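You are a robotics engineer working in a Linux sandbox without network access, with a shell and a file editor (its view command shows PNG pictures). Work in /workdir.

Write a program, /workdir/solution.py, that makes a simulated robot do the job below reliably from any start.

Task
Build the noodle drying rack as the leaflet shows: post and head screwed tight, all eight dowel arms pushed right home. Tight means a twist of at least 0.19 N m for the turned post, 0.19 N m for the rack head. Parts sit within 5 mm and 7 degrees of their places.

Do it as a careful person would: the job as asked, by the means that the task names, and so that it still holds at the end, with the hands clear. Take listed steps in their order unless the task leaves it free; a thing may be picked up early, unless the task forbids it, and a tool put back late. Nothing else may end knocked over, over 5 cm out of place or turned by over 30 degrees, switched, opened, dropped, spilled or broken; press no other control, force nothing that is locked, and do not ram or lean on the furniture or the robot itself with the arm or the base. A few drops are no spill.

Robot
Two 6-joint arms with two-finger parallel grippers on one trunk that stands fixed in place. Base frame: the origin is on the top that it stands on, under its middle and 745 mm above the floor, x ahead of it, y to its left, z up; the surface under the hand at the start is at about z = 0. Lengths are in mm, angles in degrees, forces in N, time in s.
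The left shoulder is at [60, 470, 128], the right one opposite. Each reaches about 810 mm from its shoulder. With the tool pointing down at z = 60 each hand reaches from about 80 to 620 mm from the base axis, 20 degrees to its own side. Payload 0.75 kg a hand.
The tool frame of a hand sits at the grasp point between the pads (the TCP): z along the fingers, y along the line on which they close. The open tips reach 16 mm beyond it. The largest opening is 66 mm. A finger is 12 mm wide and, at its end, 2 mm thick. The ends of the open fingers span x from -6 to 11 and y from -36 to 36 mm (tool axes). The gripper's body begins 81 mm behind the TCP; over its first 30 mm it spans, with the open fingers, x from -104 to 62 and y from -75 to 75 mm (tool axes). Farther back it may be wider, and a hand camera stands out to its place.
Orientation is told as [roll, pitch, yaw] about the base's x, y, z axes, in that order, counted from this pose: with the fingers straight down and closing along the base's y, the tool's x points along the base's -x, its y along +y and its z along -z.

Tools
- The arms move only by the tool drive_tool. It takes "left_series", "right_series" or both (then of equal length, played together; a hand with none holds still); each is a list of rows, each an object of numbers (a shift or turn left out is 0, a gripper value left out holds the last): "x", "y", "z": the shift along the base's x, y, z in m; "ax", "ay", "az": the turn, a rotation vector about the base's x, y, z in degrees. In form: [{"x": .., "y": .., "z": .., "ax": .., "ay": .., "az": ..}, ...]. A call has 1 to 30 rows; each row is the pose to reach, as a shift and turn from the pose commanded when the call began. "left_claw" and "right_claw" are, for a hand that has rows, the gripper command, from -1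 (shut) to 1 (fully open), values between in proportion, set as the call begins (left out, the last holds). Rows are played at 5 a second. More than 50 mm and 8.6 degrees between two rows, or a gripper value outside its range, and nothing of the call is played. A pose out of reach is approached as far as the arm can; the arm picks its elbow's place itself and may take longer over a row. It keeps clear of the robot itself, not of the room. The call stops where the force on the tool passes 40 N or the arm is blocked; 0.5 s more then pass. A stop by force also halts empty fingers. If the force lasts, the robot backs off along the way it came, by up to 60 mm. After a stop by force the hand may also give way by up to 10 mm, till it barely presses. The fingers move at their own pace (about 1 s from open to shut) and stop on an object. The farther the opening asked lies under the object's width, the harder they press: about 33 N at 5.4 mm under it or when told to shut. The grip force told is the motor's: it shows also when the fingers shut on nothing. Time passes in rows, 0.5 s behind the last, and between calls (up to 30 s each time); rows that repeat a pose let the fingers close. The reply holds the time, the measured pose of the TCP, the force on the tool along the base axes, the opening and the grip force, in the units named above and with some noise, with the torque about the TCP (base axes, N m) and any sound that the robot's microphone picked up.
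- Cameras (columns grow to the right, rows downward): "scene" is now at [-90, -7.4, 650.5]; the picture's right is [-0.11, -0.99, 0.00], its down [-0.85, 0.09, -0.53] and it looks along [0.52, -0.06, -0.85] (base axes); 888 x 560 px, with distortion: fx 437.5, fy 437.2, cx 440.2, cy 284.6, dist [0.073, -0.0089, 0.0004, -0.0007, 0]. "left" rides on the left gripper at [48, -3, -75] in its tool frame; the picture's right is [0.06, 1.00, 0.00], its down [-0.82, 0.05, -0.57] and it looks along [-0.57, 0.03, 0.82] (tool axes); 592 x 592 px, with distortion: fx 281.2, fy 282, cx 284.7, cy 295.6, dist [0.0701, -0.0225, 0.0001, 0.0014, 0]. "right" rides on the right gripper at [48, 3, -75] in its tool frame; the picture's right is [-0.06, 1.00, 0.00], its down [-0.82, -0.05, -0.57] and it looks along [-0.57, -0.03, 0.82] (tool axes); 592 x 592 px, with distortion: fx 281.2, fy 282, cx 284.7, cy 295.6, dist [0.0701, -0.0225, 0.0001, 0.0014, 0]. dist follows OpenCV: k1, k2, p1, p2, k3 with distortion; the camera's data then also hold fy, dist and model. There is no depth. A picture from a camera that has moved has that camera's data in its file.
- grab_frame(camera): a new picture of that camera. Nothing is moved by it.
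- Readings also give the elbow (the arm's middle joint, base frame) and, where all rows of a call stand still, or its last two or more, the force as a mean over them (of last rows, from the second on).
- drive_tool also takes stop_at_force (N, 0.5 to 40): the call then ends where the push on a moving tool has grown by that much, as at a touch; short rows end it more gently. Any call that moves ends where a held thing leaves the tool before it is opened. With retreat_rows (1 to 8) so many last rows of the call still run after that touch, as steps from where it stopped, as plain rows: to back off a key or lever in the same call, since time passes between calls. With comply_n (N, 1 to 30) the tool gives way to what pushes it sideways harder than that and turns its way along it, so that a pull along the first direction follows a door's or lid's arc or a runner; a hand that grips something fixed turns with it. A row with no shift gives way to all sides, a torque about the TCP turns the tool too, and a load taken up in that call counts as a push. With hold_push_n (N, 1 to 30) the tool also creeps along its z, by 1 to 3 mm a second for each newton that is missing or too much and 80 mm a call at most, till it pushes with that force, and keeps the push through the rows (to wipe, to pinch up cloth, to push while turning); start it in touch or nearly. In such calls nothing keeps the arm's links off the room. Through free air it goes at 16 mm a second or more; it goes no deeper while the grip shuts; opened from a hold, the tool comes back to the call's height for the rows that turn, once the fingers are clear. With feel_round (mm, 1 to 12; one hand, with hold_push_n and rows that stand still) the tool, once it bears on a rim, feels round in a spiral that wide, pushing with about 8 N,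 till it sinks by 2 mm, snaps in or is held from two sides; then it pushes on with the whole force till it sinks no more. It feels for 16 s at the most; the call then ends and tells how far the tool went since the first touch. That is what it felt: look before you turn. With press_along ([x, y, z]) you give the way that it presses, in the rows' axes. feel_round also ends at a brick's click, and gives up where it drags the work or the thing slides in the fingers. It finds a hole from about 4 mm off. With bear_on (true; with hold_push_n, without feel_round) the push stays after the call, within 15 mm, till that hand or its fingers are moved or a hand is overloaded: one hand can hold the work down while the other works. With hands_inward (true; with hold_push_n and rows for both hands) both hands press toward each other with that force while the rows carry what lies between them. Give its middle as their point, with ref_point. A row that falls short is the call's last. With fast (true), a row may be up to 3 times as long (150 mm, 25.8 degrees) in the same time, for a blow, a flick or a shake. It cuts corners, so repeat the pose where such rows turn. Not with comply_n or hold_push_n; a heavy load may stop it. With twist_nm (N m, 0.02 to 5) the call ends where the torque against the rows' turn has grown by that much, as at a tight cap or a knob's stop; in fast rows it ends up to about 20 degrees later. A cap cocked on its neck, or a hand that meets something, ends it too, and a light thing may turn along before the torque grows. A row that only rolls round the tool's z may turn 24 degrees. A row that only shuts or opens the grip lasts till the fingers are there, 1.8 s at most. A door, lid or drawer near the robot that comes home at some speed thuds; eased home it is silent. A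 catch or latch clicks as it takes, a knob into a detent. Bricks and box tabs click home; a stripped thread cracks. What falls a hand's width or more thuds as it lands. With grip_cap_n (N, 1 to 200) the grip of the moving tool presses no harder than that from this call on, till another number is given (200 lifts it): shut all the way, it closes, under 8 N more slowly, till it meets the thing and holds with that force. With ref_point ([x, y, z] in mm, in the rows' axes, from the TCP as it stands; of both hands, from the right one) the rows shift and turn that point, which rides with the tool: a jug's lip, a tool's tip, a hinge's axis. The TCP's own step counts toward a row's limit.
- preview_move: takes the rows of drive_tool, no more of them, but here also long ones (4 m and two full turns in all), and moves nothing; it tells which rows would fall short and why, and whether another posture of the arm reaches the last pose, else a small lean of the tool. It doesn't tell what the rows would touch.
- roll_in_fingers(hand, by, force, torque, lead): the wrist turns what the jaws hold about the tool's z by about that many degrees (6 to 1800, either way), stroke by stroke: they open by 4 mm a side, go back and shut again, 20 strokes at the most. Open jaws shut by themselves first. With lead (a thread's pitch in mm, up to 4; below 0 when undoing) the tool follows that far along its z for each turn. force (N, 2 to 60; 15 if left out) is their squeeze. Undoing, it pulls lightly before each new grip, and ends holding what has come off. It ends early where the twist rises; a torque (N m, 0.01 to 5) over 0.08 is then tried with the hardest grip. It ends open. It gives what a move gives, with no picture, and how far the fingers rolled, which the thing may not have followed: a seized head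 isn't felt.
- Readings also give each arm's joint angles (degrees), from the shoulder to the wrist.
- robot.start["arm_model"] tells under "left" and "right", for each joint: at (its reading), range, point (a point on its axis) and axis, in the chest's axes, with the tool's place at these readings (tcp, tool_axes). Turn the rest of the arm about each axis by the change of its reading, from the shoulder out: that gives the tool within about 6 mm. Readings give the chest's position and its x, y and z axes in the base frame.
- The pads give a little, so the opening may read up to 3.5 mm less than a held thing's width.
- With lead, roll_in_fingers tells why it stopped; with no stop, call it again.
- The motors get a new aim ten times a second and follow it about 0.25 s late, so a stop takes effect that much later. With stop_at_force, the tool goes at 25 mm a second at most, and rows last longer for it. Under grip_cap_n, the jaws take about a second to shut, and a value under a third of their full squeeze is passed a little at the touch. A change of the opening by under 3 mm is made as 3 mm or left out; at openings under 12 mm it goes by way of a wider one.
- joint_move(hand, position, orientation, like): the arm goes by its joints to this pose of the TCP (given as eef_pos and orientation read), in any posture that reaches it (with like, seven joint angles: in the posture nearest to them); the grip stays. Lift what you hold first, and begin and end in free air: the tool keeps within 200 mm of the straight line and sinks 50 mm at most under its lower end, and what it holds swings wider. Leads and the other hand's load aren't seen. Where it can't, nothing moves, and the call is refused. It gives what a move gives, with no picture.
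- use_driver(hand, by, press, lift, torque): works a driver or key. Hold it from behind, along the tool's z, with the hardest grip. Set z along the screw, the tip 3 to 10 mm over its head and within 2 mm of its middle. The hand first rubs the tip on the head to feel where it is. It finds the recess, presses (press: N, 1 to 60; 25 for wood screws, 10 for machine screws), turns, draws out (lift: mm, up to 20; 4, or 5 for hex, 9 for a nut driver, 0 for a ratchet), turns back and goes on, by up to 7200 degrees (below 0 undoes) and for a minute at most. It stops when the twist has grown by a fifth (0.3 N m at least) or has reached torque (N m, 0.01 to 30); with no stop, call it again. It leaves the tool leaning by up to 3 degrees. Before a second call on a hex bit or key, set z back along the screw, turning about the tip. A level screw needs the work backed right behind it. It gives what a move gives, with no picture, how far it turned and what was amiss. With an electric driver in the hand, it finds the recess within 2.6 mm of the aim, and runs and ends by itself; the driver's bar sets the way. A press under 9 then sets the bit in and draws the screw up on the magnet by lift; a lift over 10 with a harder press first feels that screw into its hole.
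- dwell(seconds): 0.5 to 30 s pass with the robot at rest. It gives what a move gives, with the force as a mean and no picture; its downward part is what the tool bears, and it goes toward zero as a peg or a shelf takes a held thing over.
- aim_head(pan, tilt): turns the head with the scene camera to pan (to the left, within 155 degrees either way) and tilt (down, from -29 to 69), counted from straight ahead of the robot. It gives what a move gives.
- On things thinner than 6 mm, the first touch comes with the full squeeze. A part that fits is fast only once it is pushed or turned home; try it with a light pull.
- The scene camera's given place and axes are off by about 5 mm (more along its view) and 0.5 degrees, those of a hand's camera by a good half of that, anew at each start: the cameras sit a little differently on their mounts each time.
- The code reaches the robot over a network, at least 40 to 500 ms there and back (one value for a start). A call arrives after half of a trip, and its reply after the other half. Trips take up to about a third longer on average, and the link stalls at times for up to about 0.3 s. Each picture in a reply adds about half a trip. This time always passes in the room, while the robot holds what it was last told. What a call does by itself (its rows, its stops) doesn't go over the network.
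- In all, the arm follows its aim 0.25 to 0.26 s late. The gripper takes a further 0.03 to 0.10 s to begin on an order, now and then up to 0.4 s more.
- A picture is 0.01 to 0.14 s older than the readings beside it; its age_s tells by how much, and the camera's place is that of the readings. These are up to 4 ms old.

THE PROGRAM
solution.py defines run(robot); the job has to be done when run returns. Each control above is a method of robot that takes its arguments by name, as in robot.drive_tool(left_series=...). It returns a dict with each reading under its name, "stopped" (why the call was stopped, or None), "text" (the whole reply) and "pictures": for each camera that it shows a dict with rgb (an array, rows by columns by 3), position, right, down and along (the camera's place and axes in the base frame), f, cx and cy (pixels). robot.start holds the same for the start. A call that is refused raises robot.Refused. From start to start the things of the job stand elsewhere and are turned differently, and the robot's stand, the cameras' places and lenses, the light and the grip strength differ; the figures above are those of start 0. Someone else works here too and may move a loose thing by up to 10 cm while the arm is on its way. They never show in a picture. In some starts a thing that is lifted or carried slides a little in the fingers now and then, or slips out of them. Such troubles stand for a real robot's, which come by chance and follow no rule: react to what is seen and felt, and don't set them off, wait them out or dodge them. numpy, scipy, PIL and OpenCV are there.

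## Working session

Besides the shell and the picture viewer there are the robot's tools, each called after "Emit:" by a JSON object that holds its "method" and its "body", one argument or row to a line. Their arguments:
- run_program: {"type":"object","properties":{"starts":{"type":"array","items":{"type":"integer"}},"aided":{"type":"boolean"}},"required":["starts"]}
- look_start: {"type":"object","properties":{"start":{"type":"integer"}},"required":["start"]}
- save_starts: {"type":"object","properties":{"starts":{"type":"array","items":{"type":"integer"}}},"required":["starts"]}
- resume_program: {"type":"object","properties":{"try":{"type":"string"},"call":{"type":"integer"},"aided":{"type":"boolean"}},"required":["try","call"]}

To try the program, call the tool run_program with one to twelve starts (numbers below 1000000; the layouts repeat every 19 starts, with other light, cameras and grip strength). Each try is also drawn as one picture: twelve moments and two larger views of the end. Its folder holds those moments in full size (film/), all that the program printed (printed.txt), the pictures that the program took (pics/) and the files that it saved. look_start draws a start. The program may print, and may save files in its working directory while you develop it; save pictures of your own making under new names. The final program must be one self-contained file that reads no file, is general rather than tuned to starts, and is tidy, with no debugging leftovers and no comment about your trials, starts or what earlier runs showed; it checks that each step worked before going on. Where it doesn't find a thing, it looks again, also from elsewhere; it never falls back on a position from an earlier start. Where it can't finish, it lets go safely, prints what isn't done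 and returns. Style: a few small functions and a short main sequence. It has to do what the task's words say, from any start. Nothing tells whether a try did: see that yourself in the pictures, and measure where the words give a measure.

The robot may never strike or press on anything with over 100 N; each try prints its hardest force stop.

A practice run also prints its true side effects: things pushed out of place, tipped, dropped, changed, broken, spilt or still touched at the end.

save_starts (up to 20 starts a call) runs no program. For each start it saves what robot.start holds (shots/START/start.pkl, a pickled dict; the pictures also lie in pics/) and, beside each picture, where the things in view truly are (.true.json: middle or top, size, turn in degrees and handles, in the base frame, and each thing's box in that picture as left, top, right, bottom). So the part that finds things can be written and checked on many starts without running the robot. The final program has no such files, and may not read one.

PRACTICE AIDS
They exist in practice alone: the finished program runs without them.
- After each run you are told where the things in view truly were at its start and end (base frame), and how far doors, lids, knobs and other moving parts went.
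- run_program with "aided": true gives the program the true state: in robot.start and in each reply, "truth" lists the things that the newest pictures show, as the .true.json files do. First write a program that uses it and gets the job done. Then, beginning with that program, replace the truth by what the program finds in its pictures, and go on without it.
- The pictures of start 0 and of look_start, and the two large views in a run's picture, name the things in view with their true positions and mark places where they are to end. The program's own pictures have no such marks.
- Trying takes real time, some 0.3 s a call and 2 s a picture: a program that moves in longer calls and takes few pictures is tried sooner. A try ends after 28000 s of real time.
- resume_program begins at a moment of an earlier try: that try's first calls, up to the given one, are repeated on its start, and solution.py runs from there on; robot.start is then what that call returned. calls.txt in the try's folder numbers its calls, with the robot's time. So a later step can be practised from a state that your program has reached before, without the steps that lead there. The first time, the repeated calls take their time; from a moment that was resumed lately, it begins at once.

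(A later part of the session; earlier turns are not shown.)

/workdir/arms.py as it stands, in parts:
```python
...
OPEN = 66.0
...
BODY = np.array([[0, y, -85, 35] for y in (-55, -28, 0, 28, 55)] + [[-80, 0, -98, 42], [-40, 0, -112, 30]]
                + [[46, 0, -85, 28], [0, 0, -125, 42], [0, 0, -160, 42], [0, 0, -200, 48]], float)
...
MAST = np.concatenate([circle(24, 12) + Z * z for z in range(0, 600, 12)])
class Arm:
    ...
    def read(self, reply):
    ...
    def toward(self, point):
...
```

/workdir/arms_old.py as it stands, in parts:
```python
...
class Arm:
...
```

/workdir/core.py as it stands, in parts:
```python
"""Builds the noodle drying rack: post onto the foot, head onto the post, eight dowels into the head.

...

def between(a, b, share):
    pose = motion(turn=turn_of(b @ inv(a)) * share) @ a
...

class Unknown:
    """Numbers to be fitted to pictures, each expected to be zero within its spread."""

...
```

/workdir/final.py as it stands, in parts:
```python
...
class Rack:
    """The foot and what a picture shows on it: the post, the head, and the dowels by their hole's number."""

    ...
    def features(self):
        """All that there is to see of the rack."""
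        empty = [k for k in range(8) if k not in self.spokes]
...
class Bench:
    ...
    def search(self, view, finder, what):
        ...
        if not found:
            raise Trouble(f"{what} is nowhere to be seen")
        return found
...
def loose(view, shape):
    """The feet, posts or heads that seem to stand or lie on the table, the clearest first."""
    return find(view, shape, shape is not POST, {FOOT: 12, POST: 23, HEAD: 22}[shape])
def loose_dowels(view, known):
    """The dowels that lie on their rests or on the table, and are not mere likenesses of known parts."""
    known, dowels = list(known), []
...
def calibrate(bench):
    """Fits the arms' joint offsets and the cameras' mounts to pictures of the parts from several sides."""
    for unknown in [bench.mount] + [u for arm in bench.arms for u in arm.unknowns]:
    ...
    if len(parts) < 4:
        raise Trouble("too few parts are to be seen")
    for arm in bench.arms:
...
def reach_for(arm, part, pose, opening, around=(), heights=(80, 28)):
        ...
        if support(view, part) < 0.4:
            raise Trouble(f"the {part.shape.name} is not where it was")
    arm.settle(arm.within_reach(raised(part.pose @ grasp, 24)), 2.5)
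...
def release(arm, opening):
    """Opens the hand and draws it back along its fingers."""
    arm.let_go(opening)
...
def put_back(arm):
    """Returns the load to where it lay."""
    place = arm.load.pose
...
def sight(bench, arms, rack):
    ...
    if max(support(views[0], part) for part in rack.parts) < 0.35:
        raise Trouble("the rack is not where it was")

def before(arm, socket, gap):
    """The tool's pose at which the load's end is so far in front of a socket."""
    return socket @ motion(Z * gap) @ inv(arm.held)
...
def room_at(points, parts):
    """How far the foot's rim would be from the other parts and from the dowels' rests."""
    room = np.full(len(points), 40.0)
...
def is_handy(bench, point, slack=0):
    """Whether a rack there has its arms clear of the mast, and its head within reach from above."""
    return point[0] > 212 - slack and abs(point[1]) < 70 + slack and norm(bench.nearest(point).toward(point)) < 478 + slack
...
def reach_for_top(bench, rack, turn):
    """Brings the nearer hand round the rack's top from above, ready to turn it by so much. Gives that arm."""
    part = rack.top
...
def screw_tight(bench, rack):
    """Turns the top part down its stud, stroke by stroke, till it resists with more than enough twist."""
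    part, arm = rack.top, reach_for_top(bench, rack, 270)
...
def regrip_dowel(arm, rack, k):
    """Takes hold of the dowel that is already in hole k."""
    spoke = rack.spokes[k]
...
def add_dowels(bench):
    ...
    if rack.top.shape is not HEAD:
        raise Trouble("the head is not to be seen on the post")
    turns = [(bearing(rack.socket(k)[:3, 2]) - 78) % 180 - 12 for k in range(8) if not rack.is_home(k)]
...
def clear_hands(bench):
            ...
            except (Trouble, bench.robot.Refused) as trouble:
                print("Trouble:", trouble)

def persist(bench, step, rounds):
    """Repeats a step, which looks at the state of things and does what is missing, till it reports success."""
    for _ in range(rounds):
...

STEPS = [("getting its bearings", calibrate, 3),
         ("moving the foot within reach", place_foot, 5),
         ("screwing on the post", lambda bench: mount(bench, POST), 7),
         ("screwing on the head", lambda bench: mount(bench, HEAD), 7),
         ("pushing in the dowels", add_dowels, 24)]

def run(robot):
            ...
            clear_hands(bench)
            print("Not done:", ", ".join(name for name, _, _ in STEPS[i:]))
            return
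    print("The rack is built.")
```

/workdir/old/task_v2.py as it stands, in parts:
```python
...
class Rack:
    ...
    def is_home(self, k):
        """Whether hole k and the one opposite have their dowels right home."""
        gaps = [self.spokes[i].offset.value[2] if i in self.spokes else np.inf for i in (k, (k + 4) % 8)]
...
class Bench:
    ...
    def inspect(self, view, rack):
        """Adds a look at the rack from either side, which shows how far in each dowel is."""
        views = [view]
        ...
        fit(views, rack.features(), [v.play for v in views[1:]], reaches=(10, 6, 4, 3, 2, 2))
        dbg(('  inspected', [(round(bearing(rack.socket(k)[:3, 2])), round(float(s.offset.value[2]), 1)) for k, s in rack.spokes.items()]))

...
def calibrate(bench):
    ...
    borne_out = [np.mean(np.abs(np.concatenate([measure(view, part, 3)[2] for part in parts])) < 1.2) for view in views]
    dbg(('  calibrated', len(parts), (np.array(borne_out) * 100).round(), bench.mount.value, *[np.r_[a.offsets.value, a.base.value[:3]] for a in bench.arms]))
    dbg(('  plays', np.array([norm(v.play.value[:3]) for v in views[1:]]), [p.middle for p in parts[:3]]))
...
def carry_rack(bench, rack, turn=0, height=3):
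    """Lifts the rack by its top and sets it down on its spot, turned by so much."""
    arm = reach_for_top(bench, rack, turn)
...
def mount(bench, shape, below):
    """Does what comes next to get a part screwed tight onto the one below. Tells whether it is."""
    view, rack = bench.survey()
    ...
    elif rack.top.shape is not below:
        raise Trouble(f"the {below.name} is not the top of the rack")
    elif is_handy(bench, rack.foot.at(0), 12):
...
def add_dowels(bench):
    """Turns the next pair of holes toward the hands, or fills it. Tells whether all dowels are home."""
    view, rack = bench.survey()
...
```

View /workdir/v/a.png

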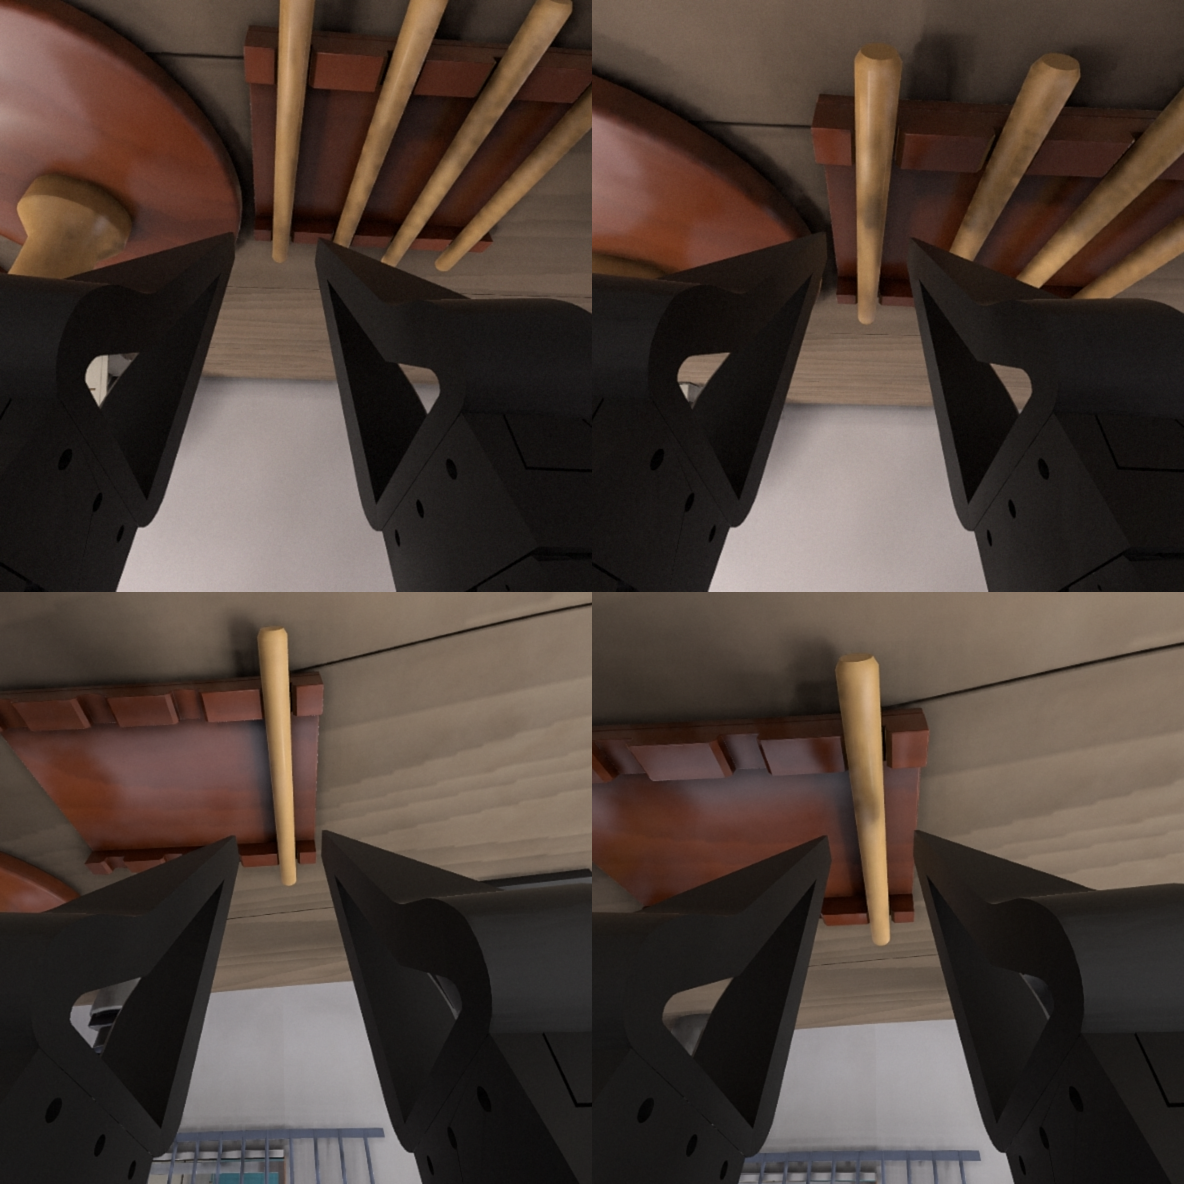

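```bash
cd /workdir && cat > task.py <<'E'
from arms import *
# ---------------------------------------------------------------- the workplace

SEAT = {FOOT: 0, POST: 26, HEAD: 201.5}
VIEWPOINTS = [(220, 240, 200, -90, 0), (170, 280, 160, -20, -10), (300, 270, 180, -160, 5), (320, 60, 200, 150, 0),
              (230, 20, 170, 70, 5), (200, 150, 200, 40, -15), (140, 120, 150, -30, 20)]


class Rack:
    """The foot and what a picture shows on it: the post, the head, and the dowels by their hole's number."""

    def __init__(self, view, foot, seated):
        self.foot, self.parts, self.spokes = foot, [foot], {}
        post, head = (Mounted(shape, foot, motion(Z * SEAT[shape]), [0.5, 0.5, 0.1, 0.3, 0.3, 5]) if shape in seated
                      else Mounted(shape, foot, motion(Z * (SEAT[shape] + 2)), [0.7, 0.7, 3, 0.3, 0.3, 5])
                      for shape in (POST, HEAD))
        for part in (post, head):
            fit([view], [foot, part], reaches=(5, 3, 2))
            part.accept([0.5, 0.5, 0.3, 0.3, 0.3, 5])
        dbg(('  rack', foot.at(0), *[support(view, p) for p in (foot, post, head)], post.at(0), head.at(0)))
        if support(view, head) > 0.35:
            self.parts += [post, head]
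            self.find_spokes(view)
        elif support(view, post) > 0.45:
            self.parts += [post]

    @property
    def top(self):
        return self.parts[-1]

    def find_spokes(self, view):
        """Finds the head's turn from its dark holes and pale dowels, and then each of these dowels."""
        head = self.top
        rays, hub = circle(1, 360), head.at(16)
        spots = view.project(hub - Z * 6 + rays[:, None] * np.arange(120, 160, 5)[:, None])
        pale = np.clip(sample(view.tint, spots), 0, 0.15).mean(axis=1)
        rim = sample(view.light, view.project(hub + rays[:, None] * 44)).ravel()
        facing = rays @ unit(view.pose[:3, 3] - hub) > 0.3
        dark = np.clip(gaussian_filter1d(rim, 15, mode="wrap") - rim, 0, None) * facing
        first = gaussian_filter1d((4 * pale + dark).reshape(8, 45).sum(axis=0), 2, mode="wrap").argmax()
        head.rough = head.rough @ motion(turn=Z * (first - bearing(head.pose[:3, 0])))
        for k in range(8):
            if pale[first + 45 * k] > 0.06:
                spoke = Spoke(head, k)
                fit([view], [spoke, *self.parts], reaches=(8, 5, 3, 2))
                if support(view, spoke) > 0.35:
                    self.spokes[k] = spoke
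        fit([view], self.features(), reaches=(4, 3, 2))
        dbg(('    yaw', bearing(head.pose[:3, 0]), first, head.at(0), [(k, round(float(support(view, s)), 2)) for k, s in self.spokes.items()]))

    def solids(self):
        return [*self.parts, *self.spokes.values()]

    def features(self):
        """All that there is to see of the rack."""
        empty = [k for k in range(8) if k not in self.spokes]
        return self.solids() + [Holes(self.top, empty)] * (self.top.shape is HEAD)

    def socket(self, k):
        return self.top.pose @ mouth(k)

    def is_home(self, k):
        """Whether hole k and the one opposite have their dowels right home."""
        gaps = [self.spokes[i].offset.value[2] if i in self.spokes else np.inf for i in (k, (k + 4) % 8)]
        return sum(gaps) < 3.7 and max(gaps) < 2.6


def loose(view, shape):
    """The feet, posts or heads that seem to stand or lie on the table, the clearest first."""
    return find(view, shape, shape is not POST, {FOOT: 12, POST: 23, HEAD: 22}[shape], 6)


def loose_dowels(view, known):
    """The dowels that lie on their rests or on the table, and are not mere likenesses of known parts."""
    def axis(part, count):
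        return view.project(np.linspace(part.at(0), part.at(part.shape.length), count))

    dowels = []
    for dowel in find(view, DOWEL, False, 20, 18):
        apart = [np.median(norm(axis(dowel, 9)[:, None] - axis(part, 60), axis=2).min(axis=1))
                 for part in known + dowels]
        if dowel.support > 0.55 and min(apart, default=np.inf) > 6:
            dowels.append(dowel)
    return dowels


def loose_parts(view, known=()):
    """The foot, post, head and dowels on the table, besides the known parts."""
    shapes = [shape for shape in (FOOT, POST, HEAD) if shape not in [part.shape for part in known]]
    parts = [part for shape in shapes for part in loose(view, shape)[:1]]
    return parts + loose_dowels(view, [*known, *parts])


class Bench:
    """The two arms, the scene camera, what they have found on the table and what has been done."""

    def __init__(self, robot):
        self.robot = robot
        self.arms = left, right = Arm(robot, "left"), Arm(robot, "right")
        left.other, right.other = right, left
        self.mount = Unknown([3, 3, 5, 0.5, 0.5, 0.5])
        self.view, self.rack, self.loose, self.spot = None, None, [], None
        self.tight, self.seated, self.misses = set(), set(), []

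    def nearest(self, point):
        return min(self.arms, key=lambda arm: norm(arm.toward(point)))

    def look(self):
        return View(self.robot.grab_frame(camera="scene")["pictures"]["scene"], self.mount)

    def overview(self):
        for arm in self.arms:
            arm.park()
        return self.look()

    def search(self, finder, what):
        """What the finder gives for the first of several views of the hands from above that shows something."""
        for arm in self.arms:
            for x, y, facing in ((330, 330, -30), (250, 330, 100), (330, 200, -90), (200, 200, -170)):
                arm.travel(hand_pose([x, arm.side * y, 350], arm.side * facing, -15))
                found = finder(arm.look())
                if found:
                    break
            arm.park()
            if found:
                return found
        raise Trouble(f"{what} is nowhere to be seen")

    def survey(self):
        """Finds the rack as it stands and the parts that lie about."""
        self.view = self.overview()
        dbg_dump('survey', self.view, self.mount)
        feet = loose(self.view, FOOT) or self.search(lambda view: loose(view, FOOT), "the foot")
        self.rack = Rack(self.view, feet[0], self.seated)
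        self.loose = loose_parts(self.view, self.rack.solids())
        dbg(('  loose', [(p.shape.name[0], *p.middle[:2].round().astype(int).tolist(), round(float(p.support), 2)) for p in self.loose]))
        self.avoid()
        return self.rack

    def avoid(self, but=None):
        """Has the arms keep clear of all parts but one."""
        parts = [part for part in self.rack.solids() + self.loose if part is not but]
        obstacles = cKDTree(np.concatenate([MAST, *[apply(part.pose, part.shape.skin) for part in parts]]))
        for arm in self.arms:
            arm.obstacles = obstacles

    def inspect(self):
        """Adds a look at the rack from either side, which shows how far in each dowel is."""
        views = [self.view]
        for arm in self.arms:
            arm.travel(hand_pose(self.rack.foot.at(400) + Y * arm.side * 130, -arm.side * 90, 25), OPEN)
            views.append(arm.look())
            arm.park()
        dbg_dump('inspect', views, self.rack)
        fit(views, self.rack.features(), [view.play for view in views[1:]], reaches=(10, 6, 4, 3, 2, 2))
        dbg(('  inspected', [(round(bearing(self.rack.socket(k)[:3, 2])), round(float(s.offset.value[2]), 1)) for k, s in self.rack.spokes.items()]))


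def calibrate(bench):
    """Fits the arms' joint offsets and the cameras' mounts to pictures of the parts from several sides."""
    for unknown in [bench.mount] + [u for arm in bench.arms for u in arm.unknowns]:
        unknown.value[:] = 0
    views = [bench.overview()]
    parts = loose_parts(views[0])
    if len(parts) < 4:
        raise Trouble("too few parts are to be seen")
    for arm in bench.arms:
        for x, y, z, facing, lean in VIEWPOINTS:
            arm.travel(hand_pose([x, arm.side * y, z], arm.side * facing, lean))
            views.append(arm.look())
            aim(views[-1], parts)
            fit(views, parts, [u for view in views for u in view.unknowns], reaches=(16, 10, 5))
        arm.park()
    fit(views, parts, [u for view in views for u in view.unknowns], reaches=(6, 4, 3, 2, 2))
    gaps = [np.concatenate([measure(view, part, 3)[2] for part in parts]) for view in views]
    borne_out = [(np.abs(gap) < 1.2).sum() / max(len(gap), 1) for gap in gaps]
    dbg(('  calibrated', len(parts), (np.array(borne_out) * 100).round(), bench.mount.value, *[np.r_[a.offsets.value, a.base.value[:3]] for a in bench.arms]))
    dbg(('  plays', np.array([norm(v.play.value[:3]) for v in views[1:]]), [p.middle for p in parts[:3]]))
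    return np.sort(borne_out)[2] > 0.45


# ---------------------------------------------------------------- picking up

APPROACH = 220
WIDTH = {POST: 30, HEAD: 32, DOWEL: 12}
OPENING = {POST: 54, HEAD: 54, DOWEL: 27}


def grasp_at(height, lean, back=0):
    """The tool's pose in a part's axes: across the axis, leaning toward the part's first end."""
    return backed(from_axes(Z * height, [Z, -Y, X]) @ motion(turn=-Y * lean), back)


def grasps(arm, part):
    """The ways to take a part: a cost, the part's pose turned about its axis or end for end, and the grasp on it."""
    if part.shape is HEAD:
        for cost, facing in enumerate((50, 80, 20, 110, -10, 140)):
            turn = 180 - arm.side * facing - bearing(part.pose[:3, 0])
            yield cost, motion(turn=Z * turn), grasp_at(52.5, 115)
        return
    height, deepest, headroom = (105, 15, 22) if part.shape is POST else (100, 10, 15 if part.middle[2] > 13 else 7)
    for roll in (0, 15, -15, 30, -30, 42, -42):
        sin, cos = np.abs(heading(roll)[1::-1])
        depth = min(deepest, (headroom - (OPENING[part.shape] / 2 + 1) * sin) / cos)
        for cost, lean in enumerate((20, 30, 10, 45) if depth > 3 else ()):
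            back = 16 - (depth - 6 * heading(lean)[1]) / heading(lean)[0]
            for flip in (0, 180) if part.shape is DOWEL else (0,):
                turned = motion(turn=Z * roll) @ swing(Z * part.shape.length / 2, X * flip)
                yield cost + abs(roll) / 10, turned, grasp_at(height, lean, back)


def best_grasp(bench, arm, part):
    """The way to take a part that leaves the arm most room and has not failed yet, with its merit."""
    bench.avoid(but=part)
    best = (-np.inf, None, None)
    for cost, turned, grasp in sorted(grasps(arm, part), key=lambda way: way[0]):
        goal = part.pose @ turned @ grasp
        for miss in bench.misses:
            cost += 3 * (norm(miss[:3, 3] - part.middle) < 45) + 6 * (norm((goal - miss)[:3] * [50, 50, 50, 1]) < 25)
        merit = min(12, arm.ease(goal)) - cost
        for back in np.linspace(0, APPROACH, 9):
            joints = arm.posture(backed(goal, back)) if merit > best[0] else None
            if joints is not None:
                load = part.shape if back > 50 else None
                merit = min(merit, arm.room(joints, OPENING[part.shape], load, inv(grasp)) + 4 - cost)
        if merit > best[0]:
            best = (merit, turned, grasp)
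    return best


def relocate(arm, part, around=(), earlier=()):
    """Finds a part anew in a picture of the hand's camera."""
    view = arm.look()
    dbg_dump('hover', view, part, around, earlier)
    dbg_before = part.middle
    fit([*earlier, view], [part, *around], reaches=(18, 12, 7, 4, 3, 2))
    dbg(('  hover', arm.name, part.shape.name, support(view, part), *[support(v, part) for v in earlier], part.middle, part.middle - dbg_before, 'pitch', np.degrees(np.arcsin(part.axis[2]))))
    if support(view, part) < 0.35:
        raise Trouble(f"the {part.shape.name} is not where it was")


def close_in(arm, part, grasp, stops, around=()):
    """Brings the open hand along its fingers to a grasp on a part, and looks again at each stop."""
    for back in stops:
        arm.settle(arm.within_reach(backed(part.pose @ grasp, back)), 4)
        relocate(arm, part, around)
    arm.settle(arm.within_reach(backed(part.pose @ grasp, 24)), 2.5)
    arm.settle(backed(part.pose @ grasp, 6), 1.5)
    arm.press(part.pose @ grasp)
    dbg(('  closed in', (inv(part.pose @ grasp) @ arm.pose)[:3, 3]))


def shut_on(arm, shape, width):
    arm.grip(0)
    if not -4.5 < arm.width - width < 2:
        raise Trouble(f"the {arm.name} hand has not got the {shape.name}")


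def take(bench, arm, part):
    """Picks up a loose part, which need not lie flat on the table, and draws it back along the fingers."""
    shape = part.shape
    for spread in ([5, 10, 10, 5, 5, 0.01], None):
        merit, turned, grasp = best_grasp(bench, arm, part)
        goal = part.pose @ turned @ grasp
        dbg(('  grasp', arm.name, shape.name, merit, goal[:3, 3], 'z', goal[:3, 2] * 10, 'x', goal[:3, 0] * 10))
        bench.misses.append(goal)
        if merit < -40:
            raise Trouble(f"the {arm.name} hand cannot get at the {shape.name}")
        arm.enter(backed(goal, APPROACH), OPENING[shape])
        if spread:
            part.accept(spread)
            relocate(arm, part, earlier=part.views)
            part.accept([1.5, 8, 8, 3, 1, 0.01] if shape is not HEAD else [8, 8, 1, 0.5, 0.5, 0.01])
            bench.misses.pop()
    close_in(arm, part, turned @ grasp, (80, 30))
    shut_on(arm, shape, WIDTH[shape])
    bench.misses.pop()
    bench.loose = [other for other in bench.loose if other is not part]
    arm.load, arm.held, arm.source = shape, inv(grasp), arm.pose
    arm.move(raised(backed(arm.pose, 10), 12), 8)
    arm.leave()


def release(arm, opening):
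    """Opens the hand and draws it back along its fingers."""
    arm.let_go(opening)
    arm.move(arm.within_reach(backed(arm.pose, 35)))


def put_back(arm):
    """Returns the load to where it lay."""
    arm.leave()
    arm.enter(backed(arm.source, APPROACH))
    arm.settle(raised(backed(arm.source, 10), 12), 4)
    arm.press(arm.source)
    release(arm, OPENING[arm.load])


# ---------------------------------------------------------------- fitting together

def sight(bench, arms):
    """Finds from new pictures just where the rack stands and how the loads sit in the fingers."""
    scene, rack, loads = bench.look(), bench.rack, []
    fit([scene], rack.features(), reaches=(14, 8, 5, 3))
    for view in [arm.look() for arm in arms]:
        dbg_dump('sight', scene, view, rack)
        guesses = [Held(view, slide, 0) for slide in (0, -11, 11, -22, 22)] + [Held(view, 0, t) for t in (14, 28, 42)]
        for load in guesses:
            view.play.value[:] = 0
            fit([view], [load], reaches=(20, 12, 7, 4))
            fit([scene, view], [load], reaches=(7, 4, 3, 2))
            load.support = support(view, load) + support(scene, load)
        loads.append(max(guesses, key=lambda load: load.support))
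        dbg(('    guesses', (np.array([g.support for g in guesses]) * 100).round()))
    fit([scene] + [load.view for load in loads], rack.features() + loads, reaches=(8, 5, 3, 2, 2))
    for load in loads:
        arm = load.view.arm
        dbg(('  sight', arm.name, (inv(arm.held) @ inv(arm.pose) @ load.pose)[:3, 3], turn_of(inv(arm.pose) @ load.pose @ inv(arm.held)), load.view.play.value, support(load.view, load), support(scene, load),
             'rack', support(load.view, rack.top), support(scene, rack.top), rack.top.at(0), 'origin', load.at(0)))
        if support(load.view, load) < 0.33 or support(scene, load) < 0.2:
            raise Trouble(f"the {load.shape.name} does not sit in the {arm.name} hand as it should")
        arm.held = inv(arm.pose) @ load.pose
    if max(support(scene, part) for part in rack.parts) < 0.35:
        raise Trouble("the rack is not where it was")


def before(arm, socket, gap):
    """The tool's pose at which the load's end is so far in front of a socket."""
    return socket @ motion(Z * gap) @ inv(arm.held)


def offset_from(arm, socket):
    """How far the load's end is beside a socket's axis, and how far in front of it."""
    x, y, z = (inv(socket) @ arm.pose @ arm.held)[:3, 3]
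    return np.hypot(x, y), z


def line_up(bench, arm, socket, gap):
    """Holds the load still in front of a socket (a function, for the rack may turn out to stand elsewhere)."""
    for _ in range(4):
        goal = before(arm, socket(), gap)
        if arm.ease(goal) < -5:
            raise Trouble(f"the {arm.load.name} has turned too far in the {arm.name} hand")
        arm.settle(goal, 3, arm.held[:3, 3])
        sight(bench, [arm])
        if offset_from(arm, socket())[0] < 8:
            return


def plug(bench, arm, socket, gap, depth):
    """Guides the load's end into a socket in short steps, and looks whether it went in. Gives how deep it is."""
    for aside in ((0, 0), (0, 0), (2, 0), (-2, 0), (0, 2), (0, -2)):
        line_up(bench, arm, socket, gap)
        target = socket() @ motion([*aside, 0])
        for step in np.linspace(gap, 3.5, 7)[1:]:
            arm.move(before(arm, target, step), 5)
        for _ in range(3):
            if offset_from(arm, target)[0] > 1.2:
                arm.move(before(arm, target, 3.5), 1)
        dbg(('  guided', *offset_from(arm, target)))
        for step in np.linspace(3.5, -depth, 4)[1:]:
            arm.press(before(arm, target, step))
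        dbg(('  pressed', *offset_from(arm, target)))
        sight(bench, [arm])
        beside, ahead = offset_from(arm, socket())
        dbg(('  plugged', beside, ahead))
        if beside < 4.5 and ahead < -5:
            arm.source = None
            return -ahead
    raise Trouble(f"the {arm.load.name} does not go into its place")


# ---------------------------------------------------------------- foot, post and head

STUD = 13.5
TOP_GRIP = {FOOT: (42, 8), POST: (176, 38), HEAD: (51, 32)}
WEIGHT = {FOOT: 3, POST: 3.5, HEAD: 4}
TIGHT = 0.4


def room_at(points, parts):
    """How far the foot's rim would be from the other parts and from the dowels' rests."""
    room = np.full(len(points), 40.0)
    for part in parts:
        axis = np.linspace(part.at(0), part.at(part.shape.length), 12)[:, :2]
        margin = 22 if part.shape is DOWEL else part.shape.radius
        room = np.minimum(room, norm(points[:, None, :2] - axis, axis=2).min(axis=1) - margin - FOOT.radius)
    return room


def is_handy(bench, point, slack=0):
    """Whether a rack there has its arms clear of the mast, and its head within reach from above."""
    reach = norm(bench.nearest(point).toward(point))
    return point[0] > 212 - slack and abs(point[1]) < 70 + slack and reach < 478 + slack


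def reach_for_top(bench, turn):
    """Brings the nearer hand round the rack's top from above, ready to turn it by so much. Gives that arm."""
    rack, part = bench.rack, bench.rack.top
    arm = bench.nearest(part.at(0))
    height, width = TOP_GRIP[part.shape]
    goal = arm.within_reach(hand_pose(part.at(height), bearing(arm.toward(part.at(0))) - turn / 2))
    arm.enter(raised(goal, 190 if part is rack.foot else 80), width + 24)
    close_in(arm, part, inv(part.pose) @ goal, (80, 30) if part is rack.foot else (45,),
             [other for other in rack.solids() if other is not part])
    return arm


def carry_rack(bench, turn=0):
    """Lifts the rack by its top and sets it down on its spot, turned by so much."""
    rack, arm = bench.rack, reach_for_top(bench, turn)
    here, width = rack.foot.at(0) * [1, 1, 0], TOP_GRIP[rack.top.shape][1]
    free = room_at(np.linspace(here, bench.spot), bench.loose).min() > 0
    height = 3 if norm(here - bench.spot) < 25 else 8 if free else 70
    shut_on(arm, rack.top.shape, width)
    start = arm.pose
    end = motion(bench.spot, Z * turn) @ motion(-here) @ start
    arm.way_out = [arm.within_reach(raised(start, 90))]
    for pose in (raised(start, height), raised(end, height)):
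        arm.press(pose, Z * WEIGHT[rack.top.shape])
        dbg(('  carry', (arm.pose - pose)[:3, 3], arm.width))
    arm.press(end)
    dbg(('  carry', (arm.pose - end)[:3, 3], arm.width))
    release(arm, width + 24)
    arm.way_out = [arm.within_reach(raised(end, 90))]


def place_foot(bench):
    """Chooses the spot where the rack is to be built, and brings the foot there. Tells whether it is there."""
    here = bench.spot = bench.survey().foot.at(0) * [1, 1, 0]
    if is_handy(bench, here, 5):
        return True
    spots = np.array([[x, y, 0] for x in range(214, 300, 4) for y in range(-68, 70, 4)], float)
    spots = spots[[is_handy(bench, spot) for spot in spots]]
    bench.spot = spots[np.argmax(room_at(spots, bench.loose) - 0.1 * norm(spots - here, axis=1))]
    dbg(('  spot', bench.spot, room_at(bench.spot[None], bench.loose), room_at(np.linspace(here, bench.spot), bench.loose).min()))
    carry_rack(bench)
    return False


def set_on_stud(bench, shape):
    """Fetches the post or the head, lowers it onto the rack's stud and lets go once it has dropped over it."""
    def stud(yaw):
        return motion(bench.rack.top.at(0) * [1, 1, 0] + Z * (SEAT[shape] + STUD), Z * yaw)

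    def suits(yaw):
        pose = before(arm, stud(yaw), 10)
        return arm.ease(pose) - abs(wrap(bearing(pose[:3, 2]) + arm.side * 100)) / 20

    found = [part for part in bench.loose if part.shape is shape]
    part = (found or bench.search(lambda view: loose(view, shape), "the " + shape.name))[0]
    arm = bench.nearest(part.middle)
    take(bench, arm, part)
    yaw = max(range(0, 360, 10), key=suits)
    arm.enter(before(arm, stud(yaw), 110 if shape is POST else 45))
    dbg(('  yaw', yaw, bearing(arm.pose[:3, 2]), arm.joints))
    depth = plug(bench, arm, lambda: stud(yaw), 28, 14)
    arm.way_out = [arm.within_reach(raised(backed(arm.pose, 105), 20))] * (shape is POST)
    arm.press(before(arm, stud(yaw), -depth))
    release(arm, 60)


def screw_tight(bench):
    """Turns the top part down its stud, stroke by stroke, till it resists with more than enough twist."""
    shape, arm = bench.rack.top.shape, reach_for_top(bench, -270)
    height, width = TOP_GRIP[shape]
    facing, level, seated = bearing(-arm.pose[:3, 0]), SEAT[shape] + height, False

    def upright(z, facing):
        return hand_pose([*arm.pose[:2, 3], z], facing)

    for stroke in range(14):
        shut_on(arm, shape, width)
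        z = level + max(0, 5 - stroke)
        arm.press(upright(z, facing), -Z * (10 if seated else 6))
        twists = [0, 0]
        while seated and len(twists) < 17 and min(twists[-2:]) < TIGHT:
            arm.roll(4, 4)
            twists.append(arm.twist)
        tight = min(twists[-2:]) > 0.8 * TIGHT
        if not tight:
            seated = bool(arm.roll(270 - 4 * (len(twists) - 2), 18, twist_nm=0.12)) or stroke > 8
        dbg(('  stroke', stroke, arm.pose[:3, 3], seated, arm.twist, round(arm.joints[5]), (np.array(twists[2:]) * 100).round()))
        arm.press(upright(z, bearing(-arm.pose[:3, 0])))
        if tight:
            release(arm, width + 24)
            return
        arm.grip(width + 14)
        arm.roll(30 - (facing - bearing(-arm.pose[:3, 0]) + 30) % 360, 23)
        if seated:
            arm.confirm()
    raise Trouble(f"the {shape.name} does not get tight")


def mount(bench, shape, below):
    """Does what comes next to get a part screwed tight onto the one below. Tells whether it is."""
    rack = bench.survey()
    if rack.top.shape not in (shape, below):
        raise Trouble(f"the {below.name} is not the top of the rack")
    if rack.top.shape is shape and shape in bench.tight and rack.top.at(0)[2] < SEAT[shape] + 3:
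        bench.seated.add(shape)
    elif rack.top.shape is shape:
        screw_tight(bench)
        bench.tight.add(shape)
    elif is_handy(bench, rack.foot.at(0), 12):
        set_on_stud(bench, shape)
    else:
        carry_rack(bench)
    return shape in bench.seated


# ---------------------------------------------------------------- dowels

def choose_dowel(bench, arm, dowels):
    """The dowel that this arm should take: on its own side, and near the rack while few arms stand out over it."""
    dowels = sorted(dowels, key=lambda dowel: -arm.side * dowel.middle[1])
    own = dowels[:max(1, len(dowels) // 2)]
    merits = []
    for dowel in sorted(dowels, key=lambda d: (d not in own, norm(d.middle - bench.rack.foot.middle))):
        merits.append((best_grasp(bench, arm, dowel)[0], dowel))
        dbg(('    merit', arm.name, dowel.middle, merits[-1][0]))
        if merits[-1][0] > 0:
            break
    return max(merits, key=lambda pair: pair[0])[1]


def insert_dowel(bench, arm, k):
    """Fetches a dowel and slides it into hole k. The hand keeps hold of it."""
    rack = bench.rack
    take(bench, arm, choose_dowel(bench, arm, bench.loose))
    arm.enter(raised(before(arm, rack.socket(k), 110), 40))
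    plug(bench, arm, lambda: rack.socket(k), 45, 11)
    for depth in (16, 21):
        arm.press(before(arm, rack.socket(k), -depth))


def regrip_dowel(bench, arm, k):
    """Takes hold of the dowel that is already in hole k."""
    spoke, grasp = bench.rack.spokes[k], grasp_at(100, 25, 9)
    spoke.accept([0.3, 0.3, 0.3, 1.5, 0.4, 0.01])
    arm.enter(backed(spoke.pose @ grasp, 110), OPENING[DOWEL])
    close_in(arm, spoke, grasp, (60, 30), bench.rack.parts)
    shut_on(arm, DOWEL, WIDTH[DOWEL])
    arm.load, arm.held = DOWEL, inv(grasp)


def push_home(bench, holes):
    """Pushes two opposite dowels at once, so that each hand backs the other, and lets go of them."""
    def push(gaps, force):
        drive({arm: arm.commands(arm.line(before(arm, socket, gaps[arm]), count=2) + arm.bend(-socket[:3, 2] * force))
               for arm, socket in sockets.items()})
        dbg(('    push', force, *[np.array(offset_from(arm, socket)) for arm, socket in sockets.items()]))

    sockets = {arm: bench.rack.socket(k) for arm, k in holes.items()}
    for depth, force in ((HOLE_DEPTH, 0), (HOLE_DEPTH + 3, 4), (HOLE_DEPTH + 3, 8)):
        push(dict.fromkeys(sockets, -depth), force)
    push({arm: offset_from(arm, socket)[1] for arm, socket in sockets.items()}, 0)
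    for arm in sockets:
        release(arm, OPENING[DOWEL])


def add_dowels(bench):
    """Turns the next pair of holes toward the hands, or fills it. Tells whether all dowels are home."""
    rack = bench.survey()
    if rack.top.shape is not HEAD:
        raise Trouble("the head is not to be seen on the post")
    if rack.spokes:
        bench.inspect()
    turns = [wrap(90 - bearing(rack.socket(k)[:3, 2]), 180) for k in range(4) if not rack.is_home(k)]
    if not turns:
        return True
    turn = min(turns, key=abs)
    if abs(turn) > 8 or not is_handy(bench, rack.foot.at(0), 10):
        carry_rack(bench, turn)
        return False
    holes = {arm: max(range(8), key=lambda k: arm.side * rack.socket(k)[1, 2]) for arm in bench.arms}
    empty = [arm for arm, k in holes.items() if k not in rack.spokes]
    if len(bench.loose) < len(empty):
        bench.loose += bench.search(lambda view: loose_dowels(view, rack.solids() + bench.loose), "a dowel")
    for arm in empty:
        insert_dowel(bench, arm, holes[arm])
    for arm in holes:
        if arm not in empty:
            regrip_dowel(bench, arm, holes[arm])
    push_home(bench, holes)
    return False


# ---------------------------------------------------------------- the job

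def clear_hands(bench):
    """After trouble: what a hand carries goes back onto the table, and both hands go aside."""
    for arm in bench.arms:
        for _ in range(3):
            try:
                if arm.load and arm.source is not None:
                    put_back(arm)
                elif not arm.parked:
                    release(arm, min(max(arm.width, 12) + 16, OPEN))
                arm.park()
                break
            except (Trouble, bench.robot.Refused) as trouble:
                print("Trouble:", trouble)


def persist(bench, step, rounds):
    """Repeats a step, which looks at the state of things and does what is missing, till it reports success."""
    for _ in range(rounds):
        dbg_checkpoint(bench)
        try:
            if step(bench):
                return True
        except (Trouble, bench.robot.Refused) as trouble:
            print("Trouble:", trouble)
            clear_hands(bench)
    return False


STEPS = [("getting its bearings", calibrate, 3),
         ("moving the foot within reach", place_foot, 6),
         ("screwing on the post", lambda bench: mount(bench, POST, FOOT), 12),
         ("screwing on the head", lambda bench: mount(bench, HEAD, POST), 12),
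         ("pushing in the dowels", add_dowels, 30)]


def run(robot):
    bench = Bench(robot)
    for i, (name, step, rounds) in enumerate(STEPS):
        if not persist(bench, step, rounds):
            clear_hands(bench)
            print("Not done:", ", ".join(name for name, _, _ in STEPS[i:]))
            return
    print("The rack is built.")
E
python - <<'E'
import re
s=open('/workdir/core.py').read()
s=s.replace('''def between(a, b, share):''','''def backed(pose, distance):
    """A tool pose drawn back along the fingers."""
    return pose @ motion(-Z * distance)


def between(a, b, share):''')
open('/workdir/core.py','w').write(s)
E
cat > t_plan2.py <<'E'
import os; os.environ['OMP_NUM_THREADS']='1'
from task import *
import task,time,sys
from t_lay import things
import pickle
task.dbg=lambda *a:None
def boxdist(P,t):
    q=apply(inv(motion(t['centre'],Z*t['yaw'])),P); d=np.abs(q)-np.array(t['size'])/2
    return (norm(np.maximum(d,0),axis=1)+np.minimum(d.max(axis=1),0))
def desc(turned,grasp): 
    return 'r%d l%d%s'%(round(bearing(turned[:3,0])),round(np.degrees(np.arctan2(-grasp[2,2],grasp[0,2]))),'f' if turned[2,2]<0 else '')
for s in map(int,sys.argv[1:]) if sys.argv[1:] else range(19):
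    class Rb: start=pickle.load(open(f'/workdir/shots/{s}/start.pkl','rb'))
    b=Bench(Rb); T=things(s); obs=[t for t in T if 'leaf' in t['name'] or 'sem' in t['name']]
    view=View(Rb.start['pictures']['scene'],b.mount); out=[]; t0=time.time()
    c=lambda n:[np.array(t['centre'],float) for t in T if t['name']==n]
    dow=[lying(DOWEL,np.array(t['centre'],float),t['yaw']) for t in T if t['name']=='dowel arm']
    head=standing(HEAD,c('rack head')[0]) if c('rack head') else None; post=(loose(view,POST) or [None])[0]
    here=c('noodle rack foot')[0]*[1,1,0]; b.loose=dow+[p for p in(head,post) if p]
    if not is_handy(b,here,5):
        spots = np.array([[x, y, 0] for x in range(214, 300, 4) for y in range(-68, 70, 4)], float)
        spots = spots[[is_handy(b, spot) for spot in spots]]
        here = spots[np.argmax(room_at(spots, b.loose) - 0.1 * norm(spots - here, axis=1))]
    r=b.rack=Rack.__new__(Rack); r.foot=standing(FOOT,here); r.parts=[r.foot]; r.spokes={}
    for p,sh in((post,POST),(head,HEAD)):
        if p:
            arm=b.nearest(p.middle); m,tu,g=best_grasp(b,arm,p)
            cl=min([(boxdist(apply(backed(p.pose@tu@g,k),BODY[:,:3]),o)-BODY[:,3]).min() for o in obs for k in(0,100,220)]+[99])
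            out.append(f'{sh.name} {m:.0f} {desc(tu,g)} cl{cl:.0f} e{arm.ease(backed(p.pose@tu@g,220)):.0f};'); b.loose.remove(p)
        r.parts.append(Mounted(sh,r.foot,motion(Z*SEAT[sh]),[1]*6))
    keep=list(b.loose)
    for sign in(1,-1):
        b.loose=list(keep); out.append('\n   ')
        for n in range(4):
            r.spokes={k%8:Spoke(r.top,k%8) for i in range(1,n+1) for k in(2+sign*i,6+sign*i)}
            for arm in b.arms:
                if not b.loose: continue
                d=choose_dowel(b,arm,b.loose); m,tu,g=best_grasp(b,arm,d); b.loose.remove(d)
                out.append(f'{arm.name[0]}{d.middle[1]:.0f}:{m:.0f} {desc(tu,g)} e{arm.ease(backed(d.pose@tu@g,220)):.0f},')
    print(s,here[:2],len(dow),' '.join(out),'%.0fs'%(time.time()-t0),flush=True)
E
timeout 560 python t_plan2.py
```

```text
0 [250.  32.] 8 post 12 r0 l20 cl99 e25; head 11 r-100 l115 cl18 e25; 
    l196:12 r0 l20 e18, r-223:12 r0 l20 e19, l241:12 r0 l20 e18, r-266:12 r0 l20 e18, l283:12 r0 l20 e18, r-309:12 r0 l20 e18, l326:12 r0 l20 e18, r-180:12 r0 l20 e18, 
    l196:12 r0 l20 e18, r-223:12 r0 l20 e19, l241:12 r0 l20 e18, r-266:12 r0 l20 e18, l283:12 r0 l20 e18, r-309:12 r0 l20 e18, l326:12 r0 l20 e18, r-180:12 r0 l20 e18, 15s
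1 [214.  32.] 8 post 12 r0 l20 cl99 e25; head 11 r-100 l115 cl66 e25; 
    l183:12 r0 l20 e16, r-155:12 r0 l20 e20, l228:12 r0 l20 e16, r-198:12 r0 l20 e21, l271:12 r0 l20 e17, r-241:12 r0 l20 e21, l313:12 r0 l20 e16, r-112:10 r15 l20 e25, 
    l183:12 r0 l20 e16, r-155:12 r0 l20 e20, l228:12 r0 l20 e16, r-198:12 r0 l20 e21, l271:12 r0 l20 e17, r-241:12 r0 l20 e21, l313:12 r0 l20 e16, r-112:10 r15 l20 e25, 12s
2 [268.  41.] 8 post 12 r0 l20 cl99 e25; head 12 r-130 l115 cl7 e25; 
    l208:12 r0 l20 e17, r-268:10 r-15 l20 e2, l252:12 r0 l20 e17, r-308:10 r-15 l20 e5, l295:12 r0 l20 e17, r-348:10 r-15 l20 e7, l337:11 r0 l20 e12, r-227:12 r0 l20 e9, 
    l208:12 r0 l20 e17, r-268:10 r-15 l20 e2, l252:12 r0 l20 e17, r-308:10 r-15 l20 e5, l295:12 r0 l20 e17, r-348:10 r-15 l20 e7, l337:11 r0 l20 e12, r-227:12 r0 l20 e9, 11s
3 [214. -20.] 8 post 12 r0 l20 cl99 e13; head 11 r-100 l115 cl24 e25; 
    l181:12 r0 l20 e18, r-227:12 r0 l20 e19, l225:12 r0 l20 e18, r-269:12 r0 l20 e19, l266:12 r0 l20 e18, r-310:12 r0 l20 e18, l308:12 r0 l20 e17, r-186:11 r0 l30f e25, 
    l181:12 r0 l20 e18, r-227:12 r0 l20 e19, l225:12 r0 l20 e18, r-269:12 r0 l20 e19, l266:12 r0 l20 e18, r-310:12 r0 l20 e18, l308:12 r0 l20 e17, r-186:11 r0 l30f e25, 13s
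4 [245. -58.] 8 head 12 r-130 l115 cl13 e25; 
    l163:12 r0 l20 e19, r-289:12 r0 l20 e21, l206:12 r0 l20 e21, r-324:12 r0 l20 e21, l247:12 r0 l20 e21, r-360:12 r0 l20 e20, l287:12 r0 l20 e20, r-254:12 r0 l20 e21, 
    l163:12 r0 l20 e19, r-289:12 r0 l20 e21, l206:12 r0 l20 e21, r-324:12 r0 l20 e21, l247:12 r0 l20 e21, r-360:12 r0 l20 e20, l287:12 r0 l20 e20, r-254:12 r0 l20 e21, 12s
5 [242. -28.] 8 post 12 r0 l20 cl99 e-100; head 12 r-130 l115 cl63 e-14; 
    l198:12 r0 l20 e15, r-257:12 r0 l20 e21, l235:12 r0 l20 e16, r-300:12 r0 l20 e20, l271:12 r0 l20 e13, r-343:10 r-15 l20 e14, l306:10 r15 l20 e11, r-214:12 r0 l20 e22, 
    l198:12 r0 l20 e15, r-257:12 r0 l20 e21, l235:12 r0 l20 e16, r-300:12 r0 l20 e20, l271:12 r0 l20 e13, r-343:10 r-15 l20 e14, l306:10 r15 l20 e11, r-214:12 r0 l20 e22, 14s
6 [252.  39.] 8 post 12 r0 l20 cl99 e25; head 11 r-100 l115 cl11 e25; 
    l192:12 r0 l20 e20, r-256:12 r0 l20 e16, l236:12 r0 l20 e20, r-297:12 r0 l20 e14, l278:12 r0 l20 e20, r-337:10 r-15 l20 e11, l320:12 r0 l20 e19, r-215:12 r0 l20 e15, 
    l192:12 r0 l20 e20, r-256:12 r0 l20 e16, l236:12 r0 l20 e20, r-297:12 r0 l20 e14, l278:12 r0 l20 e20, r-337:10 r-15 l20 e11, l320:12 r0 l20 e19, r-215:12 r0 l20 e15, 13s
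7 [218.  20.] 8 post 4 r15 l10 cl99 e-100; head 12 r-130 l115 cl37 e25; 
    l228:12 r0 l20 e14, r-220:12 r0 l20 e22, l270:12 r0 l20f e-5, r-263:12 r0 l20 e21, l310:10 r15 l20 e9, r-305:12 r0 l20 e20, l349:10 r15 l20 e11, r-178:12 r0 l20 e21, 
    l228:12 r0 l20 e14, r-220:12 r0 l20 e22, l270:12 r0 l20f e-5, r-263:12 r0 l20 e21, l310:10 r15 l20 e9, r-305:12 r0 l20 e20, l349:10 r15 l20 e11, r-178:12 r0 l20 e21, 13s
8 [264.  54.] 8 post 12 r0 l20 cl99 e25; head 12 r-130 l115 cl21 e25; 
    l269:12 r0 l20 e12, r-204:12 r0 l20 e14, l313:12 r0 l20f e-4, r-247:12 r0 l20 e15, l355:10 r15 l20 e8, r-289:12 r0 l20 e15, l397:10 r15 l20 e10, r-161:12 r0 l20 e13, 
    l269:12 r0 l20 e12, r-204:12 r0 l20 e14, l313:12 r0 l20f e-4, r-247:12 r0 l20 e15, l355:10 r15 l20 e8, r-289:12 r0 l20 e15, l397:10 r15 l20 e10, r-161:12 r0 l20 e13, 11s
9 [214. -68.] 8 post -2 r0 l10 cl10 e-100; head 12 r-130 l115 cl34 e25; 
    l109:12 r0 l20 e-100, r-373:10 r-15 l20 e11, l149:12 r0 l20 e-100, r-413:10 r15 l20 e10, l186:10 r15 l20 e-100, r-454:10 r15 l20 e11, l224:10 r15 l20f e25, r-332:10 r-15 l20f e3, 
    l109:12 r0 l20 e-100, r-373:10 r-15 l20 e11, l149:12 r0 l20f e25, r-413:10 r15 l20 e10, l186:10 r15 l20f e25, r-454:10 r15 l20 e11, l224:10 r15 l20f e25, r-332:10 r-15 l20f e3, 12s
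10 [218.  20.] 8 post 12 r0 l20 cl99 e25; head 11 r-100 l115 cl19 e18; 
    l206:12 r0 l20 e15, r-206:12 r0 l20 e20, l243:12 r0 l20 e15, r-249:12 r0 l20 e20, l278:10 r15 l20f e13, r-292:12 r0 l20 e19, l314:10 r15 l20 e11, r-163:12 r0 l20 e19, 
    l206:12 r0 l20 e15, r-206:12 r0 l20 e20, l243:12 r0 l20 e15, r-249:12 r0 l20 e20, l278:10 r15 l20 e9, r-292:12 r0 l20 e19, l314:10 r15 l20 e11, r-163:12 r0 l20 e19, 13s
11 [230. -24.] 8 post 12 r0 l20 cl99 e-100; head 11 r-100 l115 cl41 e25; 
    l210:12 r0 l20 e11, r-257:12 r0 l20 e21, l250:11 r0 l20f e4, r-297:12 r0 l20 e20, l288:10 r15 l20 e7, r-338:12 r0 l20 e19, l326:10 r15 l20 e9, r-216:12 r0 l20 e21, 
    l210:12 r0 l20 e11, r-257:12 r0 l20 e21, l250:11 r0 l20f e4, r-297:12 r0 l20 e20, l288:10 r15 l20 e7, r-338:12 r0 l20 e19, l326:10 r15 l20 e9, r-216:12 r0 l20 e21, 11s
12 [218.  20.] 8 post 10 r15 l20 cl99 e25; head 11 r-100 l115 cl-20 e25; 
    l207:12 r0 l20 e16, r-245:12 r0 l20 e23, l249:12 r0 l20 e16, r-285:12 r0 l20 e22, l290:12 r0 l20 e15, r-325:11 r0 l30 e16, l330:10 r15 l20 e11, r-205:12 r0 l20 e24, 
    l207:12 r0 l20 e16, r-245:12 r0 l20 e23, l249:12 r0 l20 e16, r-285:12 r0 l20 e22, l290:12 r0 l20 e15, r-325:11 r0 l30 e16, l330:10 r15 l20 e11, r-205:12 r0 l20 e24, 12s
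13 [276. -54.] 8 post 9 r-30 l20 cl99 e2; head 12 r-130 l115 cl99 e25; 
    l143:12 r0 l20 e4, r-295:10 r-15 l20 e1, l188:12 r0 l20 e9, r-336:10 r-15 l20f e23, l231:12 r0 l20 e11, r-377:10 r-15 l20f e10, l274:12 r0 l20 e13, r-255:10 r0 l10f e25, 
    l143:12 r0 l20 e4, r-295:10 r-15 l20 e1, l188:12 r0 l20 e9, r-336:10 r-15 l20 e4, l231:12 r0 l20 e11, r-377:10 r-15 l20f e10, l274:12 r0 l20 e13, r-255:10 r0 l10f e25, 10s
14 [210. -21.] 8 post 11 r0 l20 cl99 e25; head 11 r-100 l115 cl-21 e25; 
    l168:12 r0 l20 e19, r-266:12 r0 l20 e16, l212:12 r0 l20 e20, r-305:10 r-15 l20 e10, l255:12 r0 l20 e20, r-344:10 r-15 l20 e12, l298:12 r0 l20 e19, r-228:12 r0 l20 e16, 
    l168:12 r0 l20 e19, r-266:12 r0 l20 e16, l212:12 r0 l20 e20, r-305:10 r-15 l20 e10, l255:12 r0 l20 e20, r-344:10 r-15 l20 e12, l298:12 r0 l20 e19, r-228:12 r0 l20 e16, 12s
15 [218.  20.] 8 post 10 r-15 l20 cl99 e-100; head 12 r-130 l115 cl22 e25; 
    l144:12 r0 l20 e14, r-183:12 r0 l20 e7, l189:12 r0 l20 e16, r-226:12 r0 l20 e10, l232:12 r0 l20 e17, r-268:12 r0 l20 e12, l275:12 r0 l20 e17, r-140:12 r0 l20f e25, 
    l144:12 r0 l20 e14, r-183:12 r0 l20 e7, l189:12 r0 l20f e25, r-226:12 r0 l20 e10, l232:12 r0 l20 e17, r-268:12 r0 l20 e12, l275:12 r0 l20 e17, r-140:12 r0 l20f e25, 11s
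16 [209.  18.] 8 post 11 r0 l20 cl99 e25; head 11 r-100 l115 cl74 e25; 
    l193:12 r0 l20 e19, r-191:12 r0 l20 e15, l237:12 r0 l20 e20, r-234:12 r0 l20 e17, l279:12 r0 l20 e19, r-277:12 r0 l20 e17, l320:12 r0 l20 e19, r-149:10 r15 l20 e25, 
    l193:12 r0 l20 e19, r-191:12 r0 l20 e15, l237:12 r0 l20 e20, r-234:12 r0 l20 e17, l279:12 r0 l20 e19, r-277:12 r0 l20 e17, l320:12 r0 l20 e19, r-149:10 r15 l20 e25, 11s
17 [227.  17.] 8 post 12 r0 l20 cl99 e25; head 11 r-100 l115 cl0 e25; 
    l171:12 r0 l20 e24, r-234:12 r0 l20 e25, l216:12 r0 l20 e23, r-273:12 r0 l20 e23, l259:12 r0 l20 e22, r-311:11 r0 l20f e20, l302:11 r0 l30 e16, r-196:12 r0 l20 e25, 
    l171:12 r0 l20 e24, r-234:12 r0 l20 e25, l216:12 r0 l20 e23, r-273:12 r0 l20 e23, l259:12 r0 l20 e22, r-311:11 r0 l20f e20, l302:11 r0 l30 e16, r-196:12 r0 l20 e25, 12s
18 [266. -40.] 8 post 12 r0 l20 cl99 e25; head 11 r-100 l115 cl-9 e25; 
    l193:12 r0 l20 e23, r-278:10 r-15 l20f e14, l237:12 r0 l20 e22, r-312:10 r15 l20f e2, l280:12 r0 l20 e21, r-346:10 r15 l20 e6, l322:12 r0 l20 e19, r-244:10 r-15 l20f e25, 
    l193:12 r0 l20 e23, r-278:10 r-15 l20f e14, l237:12 r0 l20 e22, r-312:10 r15 l20f e2, l280:12 r0 l20 e21, r-346:10 r15 l20 e6, l322:12 r0 l20 e19, r-244:10 r-15 l20f e25, 10s
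```

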